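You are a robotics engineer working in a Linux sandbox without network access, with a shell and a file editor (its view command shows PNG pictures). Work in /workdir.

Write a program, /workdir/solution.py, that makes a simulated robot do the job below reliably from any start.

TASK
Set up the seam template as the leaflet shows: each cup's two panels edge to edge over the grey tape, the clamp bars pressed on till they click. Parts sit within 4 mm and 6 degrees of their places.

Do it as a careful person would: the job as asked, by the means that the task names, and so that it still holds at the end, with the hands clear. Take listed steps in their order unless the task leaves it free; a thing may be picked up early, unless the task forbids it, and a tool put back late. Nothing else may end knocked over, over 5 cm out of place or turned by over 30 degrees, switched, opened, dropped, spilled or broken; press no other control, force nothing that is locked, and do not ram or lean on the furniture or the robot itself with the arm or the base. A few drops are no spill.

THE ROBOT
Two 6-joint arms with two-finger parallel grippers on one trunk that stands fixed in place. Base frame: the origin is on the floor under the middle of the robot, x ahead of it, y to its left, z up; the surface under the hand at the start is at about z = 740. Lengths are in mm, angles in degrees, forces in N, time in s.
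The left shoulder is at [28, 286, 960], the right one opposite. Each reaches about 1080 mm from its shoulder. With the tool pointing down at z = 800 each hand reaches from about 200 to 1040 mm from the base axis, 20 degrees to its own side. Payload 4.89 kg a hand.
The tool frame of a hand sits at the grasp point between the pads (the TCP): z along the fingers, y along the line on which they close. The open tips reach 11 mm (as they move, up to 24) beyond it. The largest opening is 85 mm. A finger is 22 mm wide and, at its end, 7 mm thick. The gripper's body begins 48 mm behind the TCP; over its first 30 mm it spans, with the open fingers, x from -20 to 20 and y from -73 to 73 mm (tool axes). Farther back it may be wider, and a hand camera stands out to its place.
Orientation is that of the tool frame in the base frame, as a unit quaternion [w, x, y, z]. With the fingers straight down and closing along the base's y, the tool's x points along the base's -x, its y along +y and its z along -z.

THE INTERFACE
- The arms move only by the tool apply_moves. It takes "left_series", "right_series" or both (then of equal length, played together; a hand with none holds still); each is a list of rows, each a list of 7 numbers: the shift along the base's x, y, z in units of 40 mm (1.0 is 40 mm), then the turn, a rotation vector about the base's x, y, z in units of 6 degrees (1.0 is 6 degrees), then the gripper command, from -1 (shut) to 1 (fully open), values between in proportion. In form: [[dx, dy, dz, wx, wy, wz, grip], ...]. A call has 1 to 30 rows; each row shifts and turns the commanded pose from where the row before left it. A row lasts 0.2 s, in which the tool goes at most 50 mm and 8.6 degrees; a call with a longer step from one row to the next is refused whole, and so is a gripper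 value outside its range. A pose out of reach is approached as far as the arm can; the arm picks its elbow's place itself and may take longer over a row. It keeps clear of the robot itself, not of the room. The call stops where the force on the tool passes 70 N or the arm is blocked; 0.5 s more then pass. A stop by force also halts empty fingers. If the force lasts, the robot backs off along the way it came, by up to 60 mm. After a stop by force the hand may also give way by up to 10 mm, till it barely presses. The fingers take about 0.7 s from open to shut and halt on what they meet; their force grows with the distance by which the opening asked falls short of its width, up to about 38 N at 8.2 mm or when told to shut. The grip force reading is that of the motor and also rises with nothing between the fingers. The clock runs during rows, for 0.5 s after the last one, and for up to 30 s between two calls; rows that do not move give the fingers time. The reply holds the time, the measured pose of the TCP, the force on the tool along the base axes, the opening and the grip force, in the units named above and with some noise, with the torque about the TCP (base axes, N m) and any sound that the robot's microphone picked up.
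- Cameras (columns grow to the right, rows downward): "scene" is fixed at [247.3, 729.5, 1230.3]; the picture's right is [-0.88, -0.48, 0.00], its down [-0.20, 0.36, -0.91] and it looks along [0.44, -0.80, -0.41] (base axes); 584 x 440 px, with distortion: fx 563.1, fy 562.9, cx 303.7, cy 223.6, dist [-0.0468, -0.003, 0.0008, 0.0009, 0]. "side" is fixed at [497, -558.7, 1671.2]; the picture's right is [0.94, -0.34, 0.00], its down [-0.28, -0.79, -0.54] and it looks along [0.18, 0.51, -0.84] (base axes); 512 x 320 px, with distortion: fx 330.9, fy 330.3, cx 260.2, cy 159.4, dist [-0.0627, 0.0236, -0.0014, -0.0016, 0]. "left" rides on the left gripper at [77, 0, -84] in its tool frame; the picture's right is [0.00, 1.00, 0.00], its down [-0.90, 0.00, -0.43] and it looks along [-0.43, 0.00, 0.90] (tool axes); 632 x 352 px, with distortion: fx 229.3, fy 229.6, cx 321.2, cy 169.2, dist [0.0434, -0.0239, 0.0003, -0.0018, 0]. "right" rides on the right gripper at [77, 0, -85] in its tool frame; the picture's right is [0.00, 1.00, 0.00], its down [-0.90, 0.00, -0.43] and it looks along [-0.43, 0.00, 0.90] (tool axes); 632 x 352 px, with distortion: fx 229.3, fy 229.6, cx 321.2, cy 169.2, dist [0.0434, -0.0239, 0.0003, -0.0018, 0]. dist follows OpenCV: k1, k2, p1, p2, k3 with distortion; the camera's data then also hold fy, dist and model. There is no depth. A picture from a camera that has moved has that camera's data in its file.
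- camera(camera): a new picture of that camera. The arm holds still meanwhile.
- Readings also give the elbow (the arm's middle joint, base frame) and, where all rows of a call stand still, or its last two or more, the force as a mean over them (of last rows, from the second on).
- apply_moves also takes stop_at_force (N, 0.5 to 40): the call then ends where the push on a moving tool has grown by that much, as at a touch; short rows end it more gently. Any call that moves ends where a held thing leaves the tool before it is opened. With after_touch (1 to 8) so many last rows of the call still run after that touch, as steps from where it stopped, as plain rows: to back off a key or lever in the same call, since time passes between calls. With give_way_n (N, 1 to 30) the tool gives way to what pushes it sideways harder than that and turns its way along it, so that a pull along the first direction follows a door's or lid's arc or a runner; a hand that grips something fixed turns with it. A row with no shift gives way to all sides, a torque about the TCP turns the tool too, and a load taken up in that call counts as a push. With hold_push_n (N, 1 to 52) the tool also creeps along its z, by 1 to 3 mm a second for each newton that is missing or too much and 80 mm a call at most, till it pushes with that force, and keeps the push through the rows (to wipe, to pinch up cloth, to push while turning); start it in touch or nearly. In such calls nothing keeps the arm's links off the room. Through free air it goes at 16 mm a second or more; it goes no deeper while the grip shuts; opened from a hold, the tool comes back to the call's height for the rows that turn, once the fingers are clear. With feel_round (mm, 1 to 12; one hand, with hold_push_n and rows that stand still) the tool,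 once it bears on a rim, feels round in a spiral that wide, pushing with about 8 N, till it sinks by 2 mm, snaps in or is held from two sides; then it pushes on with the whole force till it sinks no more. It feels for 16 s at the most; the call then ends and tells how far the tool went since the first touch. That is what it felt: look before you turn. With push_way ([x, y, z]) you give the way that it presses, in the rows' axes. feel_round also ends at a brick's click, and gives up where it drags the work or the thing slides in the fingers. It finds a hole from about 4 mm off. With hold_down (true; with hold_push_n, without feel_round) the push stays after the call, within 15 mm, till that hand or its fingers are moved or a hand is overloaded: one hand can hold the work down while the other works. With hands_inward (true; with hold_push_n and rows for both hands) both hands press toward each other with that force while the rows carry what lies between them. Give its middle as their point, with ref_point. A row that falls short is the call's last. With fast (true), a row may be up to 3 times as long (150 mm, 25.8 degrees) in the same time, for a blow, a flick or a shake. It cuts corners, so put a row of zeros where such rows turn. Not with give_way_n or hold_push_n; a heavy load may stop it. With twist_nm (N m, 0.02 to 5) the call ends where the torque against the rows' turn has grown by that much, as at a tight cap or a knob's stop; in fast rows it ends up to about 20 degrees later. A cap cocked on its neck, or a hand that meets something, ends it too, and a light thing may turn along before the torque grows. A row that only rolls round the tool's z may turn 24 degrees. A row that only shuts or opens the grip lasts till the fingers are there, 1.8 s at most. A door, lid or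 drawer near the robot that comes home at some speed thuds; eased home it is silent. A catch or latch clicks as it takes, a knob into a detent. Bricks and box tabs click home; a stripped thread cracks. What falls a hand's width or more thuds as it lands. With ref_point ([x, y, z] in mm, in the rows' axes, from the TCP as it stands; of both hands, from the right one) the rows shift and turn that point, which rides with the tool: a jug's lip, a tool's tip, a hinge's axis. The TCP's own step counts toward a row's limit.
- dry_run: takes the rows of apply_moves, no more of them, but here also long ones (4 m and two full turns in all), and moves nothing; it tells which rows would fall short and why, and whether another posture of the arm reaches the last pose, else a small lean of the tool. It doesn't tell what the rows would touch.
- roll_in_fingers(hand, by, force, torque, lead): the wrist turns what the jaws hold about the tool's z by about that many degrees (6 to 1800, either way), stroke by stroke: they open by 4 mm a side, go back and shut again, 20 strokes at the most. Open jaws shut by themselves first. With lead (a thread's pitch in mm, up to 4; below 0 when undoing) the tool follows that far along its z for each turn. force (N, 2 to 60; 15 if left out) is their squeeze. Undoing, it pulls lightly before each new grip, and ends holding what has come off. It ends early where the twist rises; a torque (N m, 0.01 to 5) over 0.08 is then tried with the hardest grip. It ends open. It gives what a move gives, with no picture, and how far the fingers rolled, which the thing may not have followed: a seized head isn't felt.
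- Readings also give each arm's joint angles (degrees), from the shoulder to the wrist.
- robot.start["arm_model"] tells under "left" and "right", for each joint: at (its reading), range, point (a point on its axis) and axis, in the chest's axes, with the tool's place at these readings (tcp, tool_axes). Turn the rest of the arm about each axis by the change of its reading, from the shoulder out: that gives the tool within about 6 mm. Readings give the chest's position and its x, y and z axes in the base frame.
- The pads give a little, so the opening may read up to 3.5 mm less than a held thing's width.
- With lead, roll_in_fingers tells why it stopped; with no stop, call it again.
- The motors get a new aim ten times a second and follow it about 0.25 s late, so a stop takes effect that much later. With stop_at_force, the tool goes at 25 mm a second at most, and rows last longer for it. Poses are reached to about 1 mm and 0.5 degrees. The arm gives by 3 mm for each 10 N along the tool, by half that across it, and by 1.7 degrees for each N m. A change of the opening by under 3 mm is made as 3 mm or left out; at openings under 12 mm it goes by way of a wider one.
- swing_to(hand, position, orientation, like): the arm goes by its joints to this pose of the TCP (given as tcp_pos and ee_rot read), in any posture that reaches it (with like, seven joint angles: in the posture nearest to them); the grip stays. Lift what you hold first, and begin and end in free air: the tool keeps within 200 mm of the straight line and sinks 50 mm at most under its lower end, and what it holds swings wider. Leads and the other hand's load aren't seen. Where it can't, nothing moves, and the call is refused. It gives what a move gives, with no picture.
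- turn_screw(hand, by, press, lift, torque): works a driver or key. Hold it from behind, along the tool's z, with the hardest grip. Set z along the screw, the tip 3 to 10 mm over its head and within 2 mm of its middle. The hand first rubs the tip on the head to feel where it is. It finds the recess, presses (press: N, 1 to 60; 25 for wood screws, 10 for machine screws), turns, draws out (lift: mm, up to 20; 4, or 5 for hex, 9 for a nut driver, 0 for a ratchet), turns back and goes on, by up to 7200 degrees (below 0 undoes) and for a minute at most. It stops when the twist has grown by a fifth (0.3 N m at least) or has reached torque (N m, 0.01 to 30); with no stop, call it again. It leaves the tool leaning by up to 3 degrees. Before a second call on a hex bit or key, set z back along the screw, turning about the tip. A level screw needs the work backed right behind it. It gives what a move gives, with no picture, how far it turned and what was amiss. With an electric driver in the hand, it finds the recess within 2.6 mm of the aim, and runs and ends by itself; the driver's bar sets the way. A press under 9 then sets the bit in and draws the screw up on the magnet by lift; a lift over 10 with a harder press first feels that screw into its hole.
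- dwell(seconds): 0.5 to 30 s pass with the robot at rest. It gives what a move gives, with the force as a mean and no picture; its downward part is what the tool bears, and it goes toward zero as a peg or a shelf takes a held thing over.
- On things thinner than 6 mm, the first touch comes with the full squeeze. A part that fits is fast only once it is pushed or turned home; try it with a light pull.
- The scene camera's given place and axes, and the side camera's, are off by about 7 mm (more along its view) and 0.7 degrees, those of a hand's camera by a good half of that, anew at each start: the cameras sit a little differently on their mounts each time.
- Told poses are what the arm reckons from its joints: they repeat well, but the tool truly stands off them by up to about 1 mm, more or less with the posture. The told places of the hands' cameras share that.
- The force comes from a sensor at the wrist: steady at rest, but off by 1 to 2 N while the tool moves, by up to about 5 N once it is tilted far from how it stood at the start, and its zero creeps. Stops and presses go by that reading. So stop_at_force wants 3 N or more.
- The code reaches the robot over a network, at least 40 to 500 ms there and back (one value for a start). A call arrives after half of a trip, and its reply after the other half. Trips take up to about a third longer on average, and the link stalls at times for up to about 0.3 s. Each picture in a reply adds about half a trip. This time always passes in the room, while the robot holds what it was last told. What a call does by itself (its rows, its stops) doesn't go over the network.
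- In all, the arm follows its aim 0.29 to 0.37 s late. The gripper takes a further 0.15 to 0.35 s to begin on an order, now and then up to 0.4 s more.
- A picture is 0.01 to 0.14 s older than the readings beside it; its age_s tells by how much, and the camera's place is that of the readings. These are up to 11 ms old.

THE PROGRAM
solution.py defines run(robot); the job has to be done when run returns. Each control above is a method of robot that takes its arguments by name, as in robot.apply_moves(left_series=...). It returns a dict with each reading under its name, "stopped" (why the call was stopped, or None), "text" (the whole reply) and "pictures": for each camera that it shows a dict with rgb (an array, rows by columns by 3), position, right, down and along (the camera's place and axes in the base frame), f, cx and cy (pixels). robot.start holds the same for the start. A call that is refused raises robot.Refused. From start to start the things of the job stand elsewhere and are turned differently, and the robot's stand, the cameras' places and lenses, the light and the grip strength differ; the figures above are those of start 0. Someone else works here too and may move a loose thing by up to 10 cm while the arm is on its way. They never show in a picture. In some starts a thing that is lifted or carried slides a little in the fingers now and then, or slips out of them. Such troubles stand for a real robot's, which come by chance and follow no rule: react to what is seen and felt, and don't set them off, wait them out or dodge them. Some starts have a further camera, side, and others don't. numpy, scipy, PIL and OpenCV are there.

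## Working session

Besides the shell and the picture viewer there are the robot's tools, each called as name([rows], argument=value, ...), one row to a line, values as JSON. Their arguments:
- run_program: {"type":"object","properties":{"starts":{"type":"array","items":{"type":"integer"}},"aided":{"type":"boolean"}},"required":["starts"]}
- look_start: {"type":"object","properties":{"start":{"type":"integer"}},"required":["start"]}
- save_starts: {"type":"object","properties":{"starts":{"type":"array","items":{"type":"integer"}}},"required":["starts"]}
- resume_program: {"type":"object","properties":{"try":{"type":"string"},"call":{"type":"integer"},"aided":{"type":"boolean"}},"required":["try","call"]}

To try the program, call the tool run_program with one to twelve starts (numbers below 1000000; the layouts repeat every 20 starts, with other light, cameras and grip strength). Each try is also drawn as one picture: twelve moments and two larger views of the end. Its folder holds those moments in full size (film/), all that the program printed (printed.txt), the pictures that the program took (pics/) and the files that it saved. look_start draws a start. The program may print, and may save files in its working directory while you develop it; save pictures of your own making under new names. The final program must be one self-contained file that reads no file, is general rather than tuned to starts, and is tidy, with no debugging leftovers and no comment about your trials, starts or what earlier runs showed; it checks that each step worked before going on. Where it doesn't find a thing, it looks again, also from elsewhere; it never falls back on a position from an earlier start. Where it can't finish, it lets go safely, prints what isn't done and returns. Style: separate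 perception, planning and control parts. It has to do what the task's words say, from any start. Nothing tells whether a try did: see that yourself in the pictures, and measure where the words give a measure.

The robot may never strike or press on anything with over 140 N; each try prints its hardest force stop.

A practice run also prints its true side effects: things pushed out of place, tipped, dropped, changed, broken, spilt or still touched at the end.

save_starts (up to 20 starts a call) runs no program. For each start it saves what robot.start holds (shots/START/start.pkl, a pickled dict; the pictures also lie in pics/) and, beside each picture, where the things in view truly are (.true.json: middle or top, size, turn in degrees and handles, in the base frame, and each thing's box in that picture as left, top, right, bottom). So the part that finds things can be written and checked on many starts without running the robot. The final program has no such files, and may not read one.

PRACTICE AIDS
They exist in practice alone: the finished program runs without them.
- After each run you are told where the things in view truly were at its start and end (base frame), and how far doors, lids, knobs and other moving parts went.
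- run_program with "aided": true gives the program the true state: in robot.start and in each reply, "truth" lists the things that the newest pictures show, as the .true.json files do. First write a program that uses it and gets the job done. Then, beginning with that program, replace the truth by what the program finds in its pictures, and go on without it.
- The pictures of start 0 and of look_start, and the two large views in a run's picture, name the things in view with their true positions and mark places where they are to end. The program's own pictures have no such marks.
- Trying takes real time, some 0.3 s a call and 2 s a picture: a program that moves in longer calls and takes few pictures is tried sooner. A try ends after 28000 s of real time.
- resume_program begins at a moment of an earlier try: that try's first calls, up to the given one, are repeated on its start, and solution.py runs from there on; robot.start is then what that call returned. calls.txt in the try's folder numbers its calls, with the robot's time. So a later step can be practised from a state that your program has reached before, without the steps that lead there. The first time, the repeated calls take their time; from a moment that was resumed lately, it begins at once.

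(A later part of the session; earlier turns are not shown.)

View /workdir/runs/029_start1028/film.png

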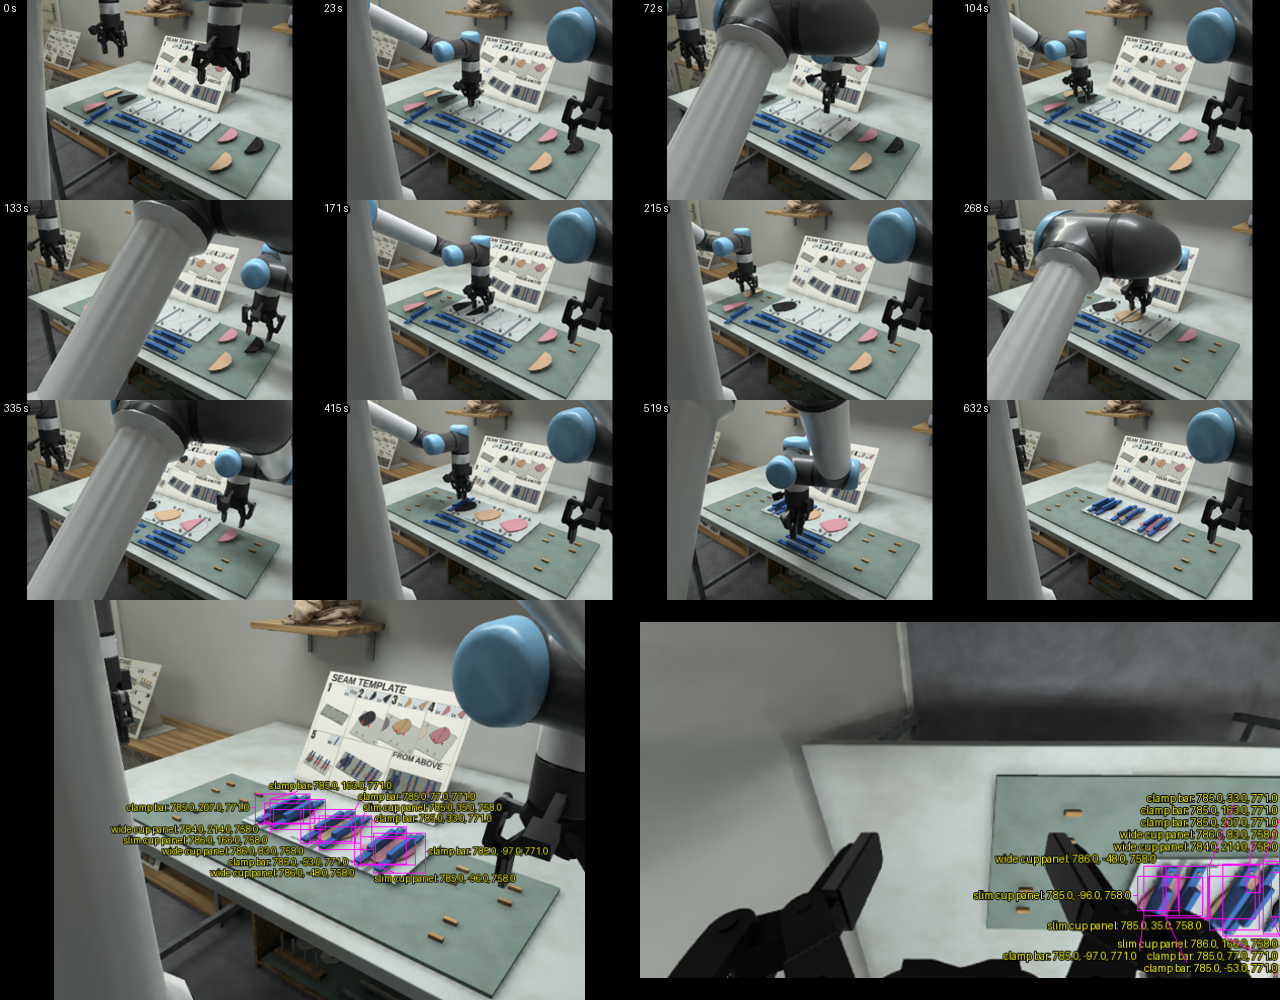

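```bash
cd /workdir && ls runs/029_start1028 && cat runs/029_start1028/printed.txt | tail -20 && cat m3.py seq.py && sed -n 1,12p runs/029_start1028/calls.txt | cut -c1-200
```

```text
calls.txt
film
film.png
pics
printed.txt
solution.py
Trying again: the fingers did not close on the clamp bar.
The template is set up.
import sys,glob,cv2,numpy as np
ims=[]
for a in sys.argv[1:]:
    run,n=a.split(':'); im=cv2.imread(glob.glob(f'runs/{run}/pics/{int(n):03d}_*.png')[0]); cv2.putText(im,a[-9:],(5,20),0,0.6,(0,0,255),2); ims.append(im)
if len(ims)%2: ims.append(ims[0]*0)
cv2.imwrite('tmp/a.png',np.vstack([np.hstack(ims[i:i+2]) for i in range(0,len(ims),2)]))
import sys,glob,json,numpy as np
d='runs/'+sys.argv[1]
fs=sorted((f[:-5] for f in glob.glob(d+'/pics/*.json') if '/000_' not in f and '.true' not in f),key=lambda f:int(f.split('/')[-1].split('_')[0]))
print('; '.join('%s %s'%(f.split('/')[-1][:5],np.round(json.load(open(f+'.json'))['position']).astype(int).tolist()) for f in fs[10:]).replace(', ',','))
1 3.2 s apply_moves
2 5.2 s apply_moves
3 5.3 s camera
4 7.8 s apply_moves
5 7.9 s camera
6 11.6 s apply_moves
7 11.7 s camera
8 17.2 s apply_moves
9 17.3 s camera
10 20.8 s apply_moves
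11 20.9 s camera
12 23.3 s apply_moves
```

```bash
cd /workdir && python seq.py 029_start1028; echo; python seq.py 029_start1026 | tr ';' '\n' | wc -l
```

```text
044_l [697,325,905]; 053_l [686,211,887]; 062_l [708,187,905]; 067_r [716,-316,908]; 076_r [706,112,890]; 086_l [720,111,908]; 094_l [720,150,889]; 103_l [709,185,905]; 113_l [709,186,905]; 115_l [698,425,906]; 123_l [687,81,886]; 131_l [709,56,905]; 136_r [574,-266,908]; 144_r [718,19,890]; 152_r [708,54,906]; 161_r [707,55,906]; 165_l [542,376,904]; 173_l [687,-50,888]; 181_l [709,-74,904]; 183_l [709,-119,935]; 189_r [728,-216,907]; 196_r [718,-111,889]; 204_r [706,-75,906]; 213_r [708,-77,906]; 215_r [707,-32,936]; 220_l [540,286,911]; 228_l [707,207,899]; 238_l [597,234,911]; 245_l [710,164,905]; 254_l [664,236,912]; 262_l [663,237,950]; 265_l [709,55,906]; 267_l [709,-74,905]; 269_l [710,-119,935]; 272_l [663,84,911]; 274_l [659,158,911]; 282_l [709,77,904]; 293_r [576,25,912]; 300_r [707,30,905]; 309_r [620,-128,912]; 316_r [706,-54,904]; 325_r [663,24,911]; 332_r [708,-98,904]; 341_r [708,-75,905]; 343_r [708,54,906]; 347_l [709,185,905]

38
```

```bash
cd /workdir && grep -n "^class \|^def \|^    def " solution.py | sed -n '95,260p' | awk '{printf "%s ", $0} END {print ""}' | sed 's/  */ /g' | cut -c1-9000; grep -n "did not close" solution.py
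```

```text
973:def tool_over(place, height, yaw=0.0): 978:def heading_of(tool): 982:def heading_along(pose): 987:def reach_of(arm, tool): 992:def can_reach(arm, tool): 997:def clear_height(scene): 1003:def lookouts(scene, near=None): 1017:def grips_of(part): 1025:def room_wanted(part): 1029:def room_to_pick(scene, part, tool): 1046:def room_to_place(scene, part, goal, grip): 1055:def bottleneck(scene, part, goal): 1062:def plan_direct(scene, arms, part, start, goal): 1085:def free_spots(scene, part, near): 1097:def plan_transfer(scene, arms, part, goal): 1112:def pusher_for(scene, part, shift): 1131:def dragger_at(part, spot): 1135:def slides_of(scene, part): 1145: def room_at(pose): 1169:def righting_of(scene, bar): 1179:def plan_clearing(scene, arms, part, goal): 1193: def effort(option): 1212:def offset_in_cup(scene, panel): 1221:def lies_within(scene, panel, along, across, turn): 1228:def misplacement(scene, colour): 1240:def loose_on_cup(scene, colour): 1247:def is_settled(scene, colour): 1254:def is_astray(scene, bar): 1262:def bar_on(scene, seat): 1282:class Mishap(Exception): 1286:def numbers_of(tool): 1291:class Arm: 1296: def __init__(self, robot, side): 1308: def read(self, reply): 1315: def view(self): 1319: def correct_heights(self, by): 1323: def play(self, steps, **options): 1341: def follow_part(self): 1349: def move(self, target, pace, guard=None): 1363: def settle(self, target, tolerance): 1369: def set_opening(self, opening): 1373: def lowest(self, tool): 1380: def above(self, tool, height): 1383: def travel(self, target, height, opening=None): 1391: def lower(self, target, beyond): 1401: def feel_height(self, tool, depth): 1411: def grasp(self, part, grip, entry): 1426: def lift(self, height): 1431: def release(self, margin=RELEASE_MARGIN): 1437: def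 thread(self, seated): 1448: def has_clicked(self): 1452: def press(self): 1461: def ease_off(self): 1466: def shove(self, start, end): 1475: def drag(self, start, shift): 1492:class Job: 1493: def __init__(self, robot): 1502: def park(self, arm): 1508: def go(self, arm, tool, opening=None): 1517: def arm_for(self, *tools): 1525: def look(self, arm): 1538: def find(self, part): 1550: def measure(self, arm, view, part): 1571: def examine(self, part, plan=None): 1585: def inspect(self, colour): 1598: def first_views(self): 1606: def find_template(self): 1614: def calibrate(self, arm): 1641: def get_ready(self): 1658: def approach(self, part, goal, may_clear): 1679: def clear_way(self, part, goal, may_clear): 1694: def slide(self, part, goal, means, start): 1711: def fetch(self, part, goal, may_clear=True): 1723: def target(self, plan): 1727: def line_up(self, plan): 1743: def set_down(self, plan): 1750: def let_go(self, arm): 1762: def recover(self): 1773: def push_seam_shut(self, colour): 1788: def lay_pair(self, colour): 1807: def put_away(self, bar): 1818: def choose_bar(self, seat): 1827: def clamp(self, colour, seat): 1853: def next_step(self): 1870: def work(self): 1883: def review(self): 1892: def withdraw(self): 1898: def unfinished(self): 1906:def run(robot): 
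1421:            raise Mishap(f"the fingers did not close on the {part}")
```

```bash
cd /workdir && python m3.py 029_start1028:245 029_start1028:254 029_start1028:262 029_start1028:272 029_start1028:274 029_start1028:282 && sed -n 1270,1915p solution.py
```

```text
# ======================================================================================

# Paces are in mm a row.
TRAVEL, CARRY, RISE, APPROACH, SLIDE, CREEP = 45.0, 25.0, 12.0, 5.0, 1.5, 1.0
TOUCH, BUMP, DRAG_PUSH = 3.5, 6.0, 5.0
PRESSES = (22.0, 32.0, 40.0)
ARM_STIFFNESS = 1.9
PANEL_SQUEEZE = 5.0
THREADED = 4.3
STILL = np.zeros(6)


class Mishap(Exception):
    """A step did not work out."""


def numbers_of(tool):
    upright = Rotation.from_matrix((tool @ FINGERS_DOWN)[:3, :3])
    return np.r_[tool[:3, 3], upright.as_euler("ZYX", degrees=True)]


class Arm:
    """One arm with its gripper and camera. While it holds a part, `hold` is that part's pose in
    the tool's frame and `origin` the tool's pose where it took it. `rise` corrects the heights
    that it tells."""

    def __init__(self, robot, side):
        self.robot, self.side = robot, side
        self.sign = 1 if side == "left" else -1
        start = robot.start
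        self.base = np.add(start["chest position"], start["arm_model"][side]["point"][0])
        self.rise = 0.0
        self.read(start)
        self.camera = Camera(start["pictures"][side], self.pose)
        self.opening = FULL_OPENING
        self.heard = ""
        self.part = self.hold = self.origin = self.held_gap = None

    def read(self, reply):
        w, x, y, z = reply[self.side + "_ee_rot"]
        self.pose = raised(frame(*reply[self.side + "_tcp_pos"]), self.rise)
        self.pose[:3, :3] = Rotation.from_quat([x, y, z, w]).as_matrix()
        self.gap = reply[self.side + "_finger_gap"]
        self.push = reply[self.side + "_ft_force"][2]

    def view(self):
        picture = self.robot.camera(camera=self.side)["pictures"][self.side]
        return View(picture, self.camera, self.gap, self.rise)

    def correct_heights(self, by):
        self.rise += by
        self.pose = raised(self.pose, by)

    def play(self, steps, **options):
        """Run steps (shift, rotation vector) and give the reason if they were stopped."""
        grip = 2 * self.opening / FULL_OPENING - 1
        rows = [[float(value) for value in (*step[:3] / 40, *step[3:] / 6, grip)] for step in steps]
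        for first in range(0, len(rows), 30):
            options[self.side + "_series"] = rows[first:first + 30]
            try:
                reply = self.robot.apply_moves(**options)
            except self.robot.Refused as refusal:
                raise Mishap(f"a move of the {self.side} arm was refused: {refusal}")
            self.read(reply)
            self.heard += str(reply.get("heard", ""))
            if self.part is not None:
                self.follow_part()
            if reply["stopped"]:
                return reply["stopped"]
        return None

    def follow_part(self):
        part = self.part
        part.pose = self.pose @ self.hold
        if self.gap < self.held_gap - 3:
            self.part, part.dropped = None, True
            part.lose()
            raise Mishap(f"the {part} has left the fingers")

    def move(self, target, pace, guard=None):
        """Go straight to the pose. With a guard, tell whether a touch ended the move."""
        start, end = numbers_of(self.pose), numbers_of(target)
        count = int(max(norm(end[:3] - start[:3]) / pace, norm(end[3:] - start[3:]) / 7)) + 1
        shares = np.linspace(0, 1, count + 1)
        if pace > APPROACH:
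            shares = np.r_[0, shares[1] / 3, shares[1:-1], 1 - shares[1] / 3, 1]
        poses = [frame(*(start + share * (end - start))) for share in shares]
        steps = [np.r_[b[:3, 3] - a[:3, 3], turn_between(a, b)] for a, b in zip(poses, poses[1:])]
        stop = self.play(steps + [STILL], **({"stop_at_force": guard} if guard else {}))
        if stop and not (guard and "force" in stop):
            raise Mishap(stop)
        return bool(stop)

    def settle(self, target, tolerance):
        """Correct what the arm's friction has left of the way to the pose."""
        for _ in range(2):
            if norm(self.pose[:2, 3] - target[:2, 3]) > tolerance:
                self.move(target, APPROACH)

    def set_opening(self, opening):
        self.opening = opening
        self.play([STILL] * 3)

    def lowest(self, tool):
        """The height of the lowest point of the fingers and what they hold, at this pose."""
        solids = fingers_at(tool, min(self.gap, self.opening))[:2]
        if self.part is not None:
            solids = solids + self.part.solids(tool @ self.hold)
        return corners_of(solids)[:, 2].min()

    def above(self, tool, height):
        return raised(tool, max(0.0, height - self.lowest(tool)))

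    def travel(self, target, height, opening=None):
        """Go to the pose, or as near over it as keeps everything above this height."""
        if self.lowest(self.pose) < height - 2:
            self.move(self.above(self.pose, height), RISE)
        if opening is not None:
            self.opening = opening
        self.move(self.above(target, height), TRAVEL if self.part is None else CARRY)

    def lower(self, target, beyond):
        """Come down along the tool to the pose, and at most so far beyond it. Tell how far short
        of the pose something was touched (-inf if nothing was)."""
        close = target @ frame(z=-4)
        touched = self.move(close, APPROACH, BUMP)
        if not touched:
            self.settle(close, 0.9)
            touched = self.move(target @ frame(z=beyond), CREEP, TOUCH)
        return (inv(self.pose) @ target)[2, 3] if touched else -np.inf

    def feel_height(self, tool, depth):
        """The height of what the shut fingers meet, going down from this pose."""
        self.opening = 0.0
        self.move(tool, TRAVEL)
        if not self.move(raised(tool, -depth), SLIDE, TOUCH):
            raise Mishap("the fingers met nothing")
        height = self.pose[2, 3] - tip_reach(0)
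        self.move(tool, RISE)
        return height

    def grasp(self, part, grip, entry):
        """Come down from over the part and close on it."""
        tool, width = part.pose @ grip @ frame(y=entry.aside), part.shape.width
        self.opening = width + entry.margin
        self.move(tool @ frame(z=-35), CARRY)
        above_grip = self.lower(tool, 0.0) + tip_reach(width) - tip_reach(self.gap)
        if above_grip > 5.5:
            raise Mishap(f"the fingers met something on the way to the {part}")
        self.set_opening(0.0 if part.shape is BAR else width - PANEL_SQUEEZE)
        if abs(self.gap - width) > 2.5:
            raise Mishap(f"the fingers did not close on the {part}")
        self.part, self.origin, self.held_gap, part.held = part, self.pose, self.gap, True
        x, _, z = (inv(self.pose) @ tool)[:3, 3]
        self.hold, part.dropped, part.stuck = frame(x=x, z=z) @ inv(grip), False, []

    def lift(self, height):
        """Raise the held part. A first stop may come from a load going off the fingers."""
        if all(self.move(self.above(self.pose, height), APPROACH, BUMP) for _ in range(2)):
            raise Mishap(f"the {self.part} is caught")

    def release(self, margin=RELEASE_MARGIN):
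        if self.part is not None:
            self.part.held = self.part.checked = False
        self.part = self.hold = None
        self.set_opening(min(self.gap + margin, FULL_OPENING))

    def thread(self, seated):
        """Lower the held bar over the pins, feeling round for them if it lands on their tops.
        Tell whether it has got down to where it needs pressing."""
        over = raised(seated, PIN_HEIGHT - PIN_SHOULDER + 2)
        if not self.move(over, APPROACH, BUMP):
            self.settle(over, 0.5)
            self.move(raised(self.pose, seated[2, 3] - self.pose[2, 3] - 4), CREEP, BUMP)
        if THREADED < self.pose[2, 3] - seated[2, 3] < PIN_HEIGHT - PIN_SHOULDER + 3:
            self.play([STILL] * 2, hold_push_n=9, feel_round=3)
        return self.pose[2, 3] - seated[2, 3] <= THREADED

    def has_clicked(self):
        """Whether a fastening was heard to take hold, and not to come undone since."""
        return max(map(self.heard.rfind, ("snap", "click"))) > self.heard.rfind("pop")

    def press(self):
        """Press the held bar down, harder each time, till it clicks. Tell whether it is fast."""
        for force in PRESSES:
            if self.has_clicked():
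                return True
            if not self.move(raised(self.pose, -force / ARM_STIFFNESS - 6), SLIDE, force):
                self.ease_off()
        return self.has_clicked() or self.move(raised(self.pose, 8), CREEP, 3.0)

    def ease_off(self):
        for _ in range(3):
            if self.push > TOUCH:
                self.play([np.array([0, 0, self.push / ARM_STIFFNESS / 4, 0, 0, 0])] * 4)

    def shove(self, start, end):
        """Bring the shut fingers down at the start, slide them to the end and back off."""
        if self.lower(start, 0.0) > 1.0:
            raise Mishap("the fingers met something on the way down to push")
        blocked = self.move(end, SLIDE, BUMP)
        self.move(self.pose @ inv(end) @ start, APPROACH)
        if blocked:
            raise Mishap("the push was blocked")

    def drag(self, start, shift):
        """Set the shut fingers on a part at the start and slide it along under a light push."""
        self.lower(start, 10.0)
        count = int(norm(shift) / SLIDE) + 1
        steps = [STILL] * 3 + [np.r_[shift / count, 0, 0, 0, 0]] * count + [STILL]
        self.play(steps, hold_push_n=DRAG_PUSH, stop_at_force=2 * BUMP)


# ======================================================================================
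# The job
# ======================================================================================

PARKING = (520.0, 420.0, 960.0)
LOOK_HEIGHT = 45.0
TRIES, MOST_MISHAPS = 20, 40


class Job:
    def __init__(self, robot):
        self.robot = robot
        self.arms = [Arm(robot, "left"), Arm(robot, "right")]
        self.active = self.arms[0]
        self.scene = Scene()
        self.tries, self.pushes, self.mishaps = Counter(), Counter(), 0

    # ---- Getting about ----------------------------------------------------------------

    def park(self, arm):
        x, y, z = PARKING
        place = frame(x, arm.sign * y, z) @ FINGERS_DOWN
        if not is_near(arm.pose, place, 20, 5):
            arm.travel(place, min(arm.lowest(arm.pose) + 80, z - 60), FULL_OPENING)

    def go(self, arm, tool, opening=None):
        """Take this hand over the pose, with the other one out of its way."""
        for other in self.arms:
            if other is not arm:
                self.park(other)
        self.active = arm
        known = self.scene.template is not None
        arm.travel(tool, clear_height(self.scene) if known else TABLE_HEIGHT + 100, opening)

    def arm_for(self, *tools):
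        """The arm for these poses: the one at work if it reaches them, else the nearest."""
        if all(can_reach(self.active, tool) for tool in tools):
            return self.active
        return min(self.arms, key=lambda arm: max(reach_of(arm, tool) for tool in tools))

    # ---- Looking ----------------------------------------------------------------------

    def look(self, arm):
        """Take a picture and learn from it, first of what the hand holds."""
        view, part = arm.view(), arm.part
        if part is not None:
            part.pose = view.tool @ arm.hold
            pose = self.scene.locate_held(view, part)
            if pose is None:
                raise Mishap(f"the {part} isn't seen in the fingers")
            part.pose, arm.hold = pose, inv(view.tool) @ pose
            arm.camera.centre_on(part.shape, arm.hold)
        self.scene.update(view)
        return view

    def find(self, part):
        """Look from one place after another till the part is found."""
        for tool in lookouts(self.scene, part.last_pose):
            if part.pose is not None:
                return
            arm = self.arm_for(tool)
            if can_reach(arm, tool):
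                self.go(arm, tool, FULL_OPENING)
                self.look(arm)
        if part.pose is None:
            raise Mishap(f"the {part} is nowhere to be seen")

    def measure(self, arm, view, part):
        """Measure a part in the view from over it; from a second side too if it was dropped or
        doesn't seem to lie flat on the likeliest surface."""
        scene = self.scene
        fit = scene.locate([view], part, part.pose)
        if fit.support < GOOD_FIT:
            part.lose()
            if not scene.search(view, part):
                return
            fit = scene.locate([view], part, part.pose)
        aloft = abs(fit.pose[2, 3] - scene.levels_for(part, fit.pose)[0])
        if part.dropped or aloft > 0.5 or tilt_of(fit.pose) > 0.2:
            here = arm.pose
            arm.move(raised(here @ frame(y=-45 * arm.sign), 30), TRAVEL)
            both = scene.locate([view, arm.view()], part, fit.pose)
            fit = both if both.support >= GOOD_FIT - 0.1 else fit
            arm.move(here, TRAVEL)
        part.pose, part.checked = fit.pose, True
        if part.shape is BAR and tilt_of(fit.pose) <= TOPPLED:
            part.pose = unrolled(fit.pose, BAR.tip + 2)

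    def examine(self, part, plan=None):
        """Hover over the part, as for the plan's grip if there is one, and measure it."""
        if plan is None:
            tool = tool_over(frame(*part.top()), LOOK_HEIGHT + 20, heading_along(part.pose))
            arm, opening = self.arm_for(tool), FULL_OPENING
        else:
            tool = part.pose @ plan.grip @ frame(z=-LOOK_HEIGHT)
            arm, opening = plan.arm, part.shape.width + plan.entry.margin
        part.checked = False
        self.go(arm, tool, opening)
        view = self.look(arm)
        if part.pose is not None:
            self.measure(arm, view, part)

    def inspect(self, colour):
        """Look straight down on a cup and measure the panels that lie loose on it."""
        scene = self.scene
        tool = tool_over(scene.template @ frame(y=CUPS[colour]), 65, yaw_of(scene.template))
        arm = self.arm_for(tool)
        self.go(arm, tool, FULL_OPENING)
        view = self.look(arm)
        for panel in loose_on_cup(scene, colour):
            self.measure(arm, view, panel)
        return view

    # ---- Getting ready ----------------------------------------------------------------

    def first_views(self):
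        if self.scene.template is None:
            for arm in self.arms:
                yield View(self.robot.start["pictures"][arm.side], arm.camera, arm.gap, arm.rise)
        for x, y, arm in product((600, 750, 450), (60, 300), self.arms):
            self.go(arm, frame(x, arm.sign * y, TABLE_HEIGHT + 240) @ FINGERS_DOWN)
            yield arm.view()

    def find_template(self):
        for view in self.first_views():
            fit = search_template(view, PLATE_HEIGHT)
            if fit.support >= GOOD_FIT and fit.count >= 3 * FEWEST_MARKS:
                self.scene.template = levelled(fit.pose, fit.pose[2, 3])
                return
        raise Mishap("the template is nowhere to be seen")

    def calibrate(self, arm):
        """Find how the hand's camera really sits, from views of the template and a touch of it.
        The same views show where the parts on this side lie."""
        scene, side = self.scene, arm.sign
        views, fits = [], []
        for x, y, height, yaw in ((-170, 150, 190, 0), (-20, 250, 150, 0), (0, 100, 80, 70),
                                  (0, 100, 80, -70), (0, 100, 70, 0)):
            self.go(arm, tool_over(scene.template @ frame(x, side * y), height, yaw), FULL_OPENING)
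            views.append(arm.view())
            fit = refind_template(views[-1], scene.template, [], ANYHOW)
            if fit is not None:
                fits.append(fit)
        if len(fits) < 3:
            raise Mishap(f"the {arm.side} camera doesn't make out the template")
        arm.camera.white = plate_colour(fits)
        bare = max((frame(y=side * y) for y in (100, 65, 35)),
                   key=lambda spot: is_bare(fits[-1], spot))
        height = arm.feel_height(tool_over(fits[-1].pose @ bare, tip_reach(0) + 14), 30)
        correction, template, error = fit_mount(fits, height)
        if error > 1.0:
            raise Mishap(f"the {arm.side} camera's views of the template disagree")
        arm.camera.correction = correction
        arm.correct_heights(PLATE_HEIGHT - height)
        scene.template = levelled(template, PLATE_HEIGHT)
        for view in views:
            scene.update(View(view.picture, arm.camera, view.gap, arm.rise))

    def get_ready(self):
        """Find the template and calibrate both cameras, starting afresh after a mishap."""
        waiting = list(self.arms)
        for tries_left in (2, 1, 0):
            try:
                self.find_template()
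                while waiting:
                    self.calibrate(waiting[0])
                    waiting.pop(0)
                return
            except Mishap as mishap:
                if not tries_left:
                    raise
                print(f"Trying again: {mishap}.")

    # ---- Moving parts -----------------------------------------------------------------

    def approach(self, part, goal, may_clear):
        """Hover over the part till a close look bears out the plan for it. After a setback, what
        lies next to it is measured anew."""
        self.find(part)
        for other in self.scene.neighbours(part):
            if part.setbacks and other.pose is not None and not other.checked:
                self.examine(other)
        for _ in range(6):
            self.find(part)
            expected = part.pose
            plan = plan_transfer(self.scene, self.arms, part, goal)
            if plan is None:
                self.clear_way(part, goal, may_clear)
                continue
            self.examine(part, plan)
            if part.checked and is_near(part.pose, expected, 10, 8):
                final = plan_transfer(self.scene, self.arms, part, goal)
                if final and final.arm is plan.arm and is_near(final.grip, plan.grip, 30, 1):
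                    return final
        raise Mishap(f"the {part} can't be got at")

    def clear_way(self, part, goal, may_clear):
        """Look closely at what seems to hem the part in; if it does, slide or carry it aside."""
        scene = self.scene
        for thing in (part, bottleneck(scene, part, goal).culprit):
            if thing is not None and not thing.checked and not thing.clamped:
                return self.examine(thing)
        clearing = plan_clearing(scene, self.arms, part, goal) if may_clear else None
        if clearing is None:
            part.checked, part.stuck = False, []
            raise Mishap(f"there is no way to take the {part} to its place")
        if clearing.means == "carry":
            self.set_down(self.fetch(clearing.part, clearing.goal, may_clear=False))
        else:
            self.slide(*clearing)

    def slide(self, part, goal, means, start):
        """Slide a part toward the goal. It counts as stuck that way unless it is seen to go."""
        before, end = part.middle(), self.scene.template @ goal
        shift = (part.middle(end) - before)[:2]
        arm = self.arm_for(start, frame(*shift) @ start)
        self.go(arm, start, 0.0)
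        part.checked = False
        part.stuck.append(np.degrees(np.arctan2(shift[1], shift[0])) - yaw_of(self.scene.template))
        if means == "push":
            arm.shove(start, frame(*shift * (1 + PUSH_RUN_UP / norm(shift))) @ start)
        else:
            arm.drag(start, shift)
        part.pose = end
        self.examine(part)
        if part.pose is not None and (part.middle() - before)[:2] @ shift > 0.4 * shift @ shift:
            part.stuck.pop()

    def fetch(self, part, goal, may_clear=True):
        """Pick the part up and carry it on toward the goal. Give the plan that was followed."""
        try:
            plan = self.approach(part, goal, may_clear)
            plan.arm.grasp(part, plan.grip, plan.entry)
            plan.arm.lift(clear_height(self.scene))
            self.line_up(plan)
        except Mishap:
            part.setbacks += 1
            raise
        return plan

    def target(self, plan):
        """The tool's pose that puts the held part at the plan's goal."""
        return self.scene.template @ plan.goal @ inv(plan.arm.hold)

    def line_up(self, plan):
        """Hover over the goal till a look shows the held part right over it."""
        arm = plan.arm
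        for _ in range(3):
            expected = self.target(plan)
            self.go(arm, expected)
            self.look(arm)
            if is_near(self.target(plan), expected, 6, 5):
                break
        else:
            raise Mishap(f"the {arm.part} doesn't stay over its place")
        room = room_to_place(self.scene, arm.part, plan.goal, plan.grip)
        if room.size < LEAST_ROOM - 2:
            raise Mishap(f"something is in the way of the {arm.part}")
        self.go(arm, self.target(plan))

    def set_down(self, plan):
        arm, part = plan.arm, plan.arm.part
        if arm.lower(self.target(plan), 3.0) > 4.0:
            raise Mishap(f"the {part} met something over its place")
        arm.release()
        part.pose = self.scene.template @ plan.goal

    def let_go(self, arm):
        """Put back what the hand still holds, and open it."""
        try:
            if arm.part is not None:
                arm.ease_off()
                arm.lift(clear_height(self.scene))
                self.go(arm, arm.origin)
                arm.lower(arm.origin, 10.0)
        except Mishap as mishap:
            print(f"While letting go: {mishap}.")
        arm.release()

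    def recover(self):
        """After a mishap: let go, get clear and look at what has happened."""
        arm = self.active
        self.scene.doubt()
        self.let_go(arm)
        place = frame(*arm.pose[:2, 3], self.scene.template[2, 3])
        self.go(arm, tool_over(place, 110, heading_of(arm.pose)), FULL_OPENING)
        self.look(arm)

    # ---- The steps of the leaflet -----------------------------------------------------

    def push_seam_shut(self, colour):
        """Push the slim panel against the wide one, and both to their place."""
        scene = self.scene
        wide, slim = scene.pairs[colour]
        across = max(0.3, offset_in_cup(scene, wide)[1] + 1.0) + 0.5 * self.pushes[colour]
        joined = scene.template @ frame(y=CUPS[colour] + across)
        start, end = slim.pose @ frame(y=-5) @ PUSHER, joined @ PUSHER
        arm = self.arm_for(start, end)
        self.pushes[colour] += 1
        wide.checked = slim.checked = False
        self.go(arm, start, 0.0)
        arm.shove(start, end)
        for panel in loose_on_cup(scene, colour):
            panel.pose = joined

    def lay_pair(self, colour):
        """Take the next step toward this cup's pair lying edge to edge, and see how it went."""
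        scene, cup = self.scene, frame(y=CUPS[colour])
        wide, slim = scene.pairs[colour]
        for panel in (wide, slim):
            if panel.pose is None:
                return self.find(panel)
        if not all(panel.checked for panel in loose_on_cup(scene, colour)):
            return self.inspect(colour)
        if not (wide.clamped or lies_within(scene, wide, 2.2, (-LEAD - 1.8, 1.5), 3.0)):
            self.set_down(self.fetch(wide, cup @ frame(y=-LEAD)))
            self.pushes[colour] = 0
        elif not (slim.clamped or lies_within(scene, slim, 2.2, (-STAND_OFF - 8, 2.0), 7.0)):
            self.set_down(self.fetch(slim, cup @ frame(-DRIFT, -STAND_OFF)))
        else:
            self.push_seam_shut(colour)
        if not all(panel.checked for panel in loose_on_cup(scene, colour)):
            self.inspect(colour)

    def put_away(self, bar):
        """Take a stray bar off the plate."""
        scene = self.scene
        self.find(bar)
        if is_astray(scene, bar):
            scene.doubt()
            spot = next(free_spots(scene, bar, scene.on_template(bar)), None)
            if spot is None:
                raise Mishap("there is no room to put a stray bar down")
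            self.set_down(self.fetch(bar, spot))

    def choose_bar(self, seat):
        loose = [bar for bar in self.scene.bars if not bar.clamped]
        if all(bar.pose is None for bar in loose):
            self.find(loose[0])
        plans = {bar: plan_direct(self.scene, self.arms, bar, bar.pose, seat)
                 for bar in loose if bar.pose is not None}
        return min(plans, key=lambda bar: (bar.setbacks // 2, plans[bar] is None,
                                           plans[bar].cost if plans[bar] else bar.setbacks))

    def clamp(self, colour, seat):
        """Take a bar to the seat's two pins and press it on."""
        bar = self.choose_bar(seat)
        plan = self.fetch(bar, seat)
        arm = plan.arm
        if norm(plan.goal[:3, 3] - seat[:3, 3]) > 1:
            return self.set_down(plan)
        arm.heard = ""
        for tries_left in (2, 1, 0):
            if misplacement(self.scene, colour) > 1:
                raise Mishap(f"the {colour} panels have moved")
            if arm.thread(self.target(plan)):
                break
            if not tries_left:
                raise Mishap("the bar's holes don't find the pins")
            self.line_up(plan)
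        if not arm.press():
            raise Mishap("the bar doesn't click")
        arm.heard = ""
        arm.release(10.0)
        bar.pose = self.scene.template @ plan.goal
        if "pop" in arm.heard:
            raise Mishap("the bar has sprung loose")
        bar.clamped = True
        self.scene.pairs[colour][0 if seat[1, 3] > CUPS[colour] else 1].clamped = True

    def next_step(self):
        """The leaflet's first step that isn't done and still has tries left, or None. What has
        been dropped comes before all else, as it may lie on other parts."""
        scene = self.scene
        colours = sorted(CUPS, key=lambda cup: not any(part.dropped for part in scene.pairs[cup]))
        steps = [(bar, partial(self.put_away, bar)) for bar in scene.bars if is_astray(scene, bar)]
        steps += [(colour, partial(self.lay_pair, colour))
                  for colour in colours if not is_settled(scene, colour)]
        steps += [(number, partial(self.clamp, colour, seat))
                  for number, (colour, seat) in enumerate(SEATS)
                  if misplacement(scene, colour) <= 1 and bar_on(scene, seat) is None]
        for name, step in steps:
            if self.tries[name] < TRIES:
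                self.tries[name] += 1
                return step
        return None

    def work(self):
        step = self.next_step()
        while step is not None:
            try:
                step()
                step = self.next_step()
            except Mishap as mishap:
                self.mishaps += 1
                if self.mishaps > MOST_MISHAPS:
                    raise
                print(f"Trying again: {mishap}.")
                step = self.recover

    def review(self):
        """See that each cup's bars are still on their pins."""
        scene = self.scene
        for colour in reversed(CUPS):
            view = self.inspect(colour)
            for bar in (bar_on(scene, seat) for cup, seat in SEATS if cup == colour):
                if bar is not None and not scene.bears_out(view, bar):
                    bar.lose()

    def withdraw(self):
        for arm in sorted(self.arms, key=lambda arm: arm is not self.active):
            if arm.part is not None:
                self.let_go(arm)
            self.park(arm)

    def unfinished(self):
        scene = self.scene
        if scene.template is None:
            return ["everything"]
        return ([f"laying the {cup} panels" for cup in CUPS if misplacement(scene, cup) > 1]
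                + [f"a bar on the {cup} cup" for cup, seat in SEATS if not bar_on(scene, seat)])


def run(robot):
    job = Job(robot)
    for stages in ((job.get_ready, job.work, job.review, job.work), (job.withdraw,)):
        try:
            for stage in stages:
                stage()
        except Exception as trouble:
            print(f"Giving up: {trouble}.")
    left = job.unfinished()
    print("Not done: " + ", ".join(left) + "." if left else "The template is set up.")
```

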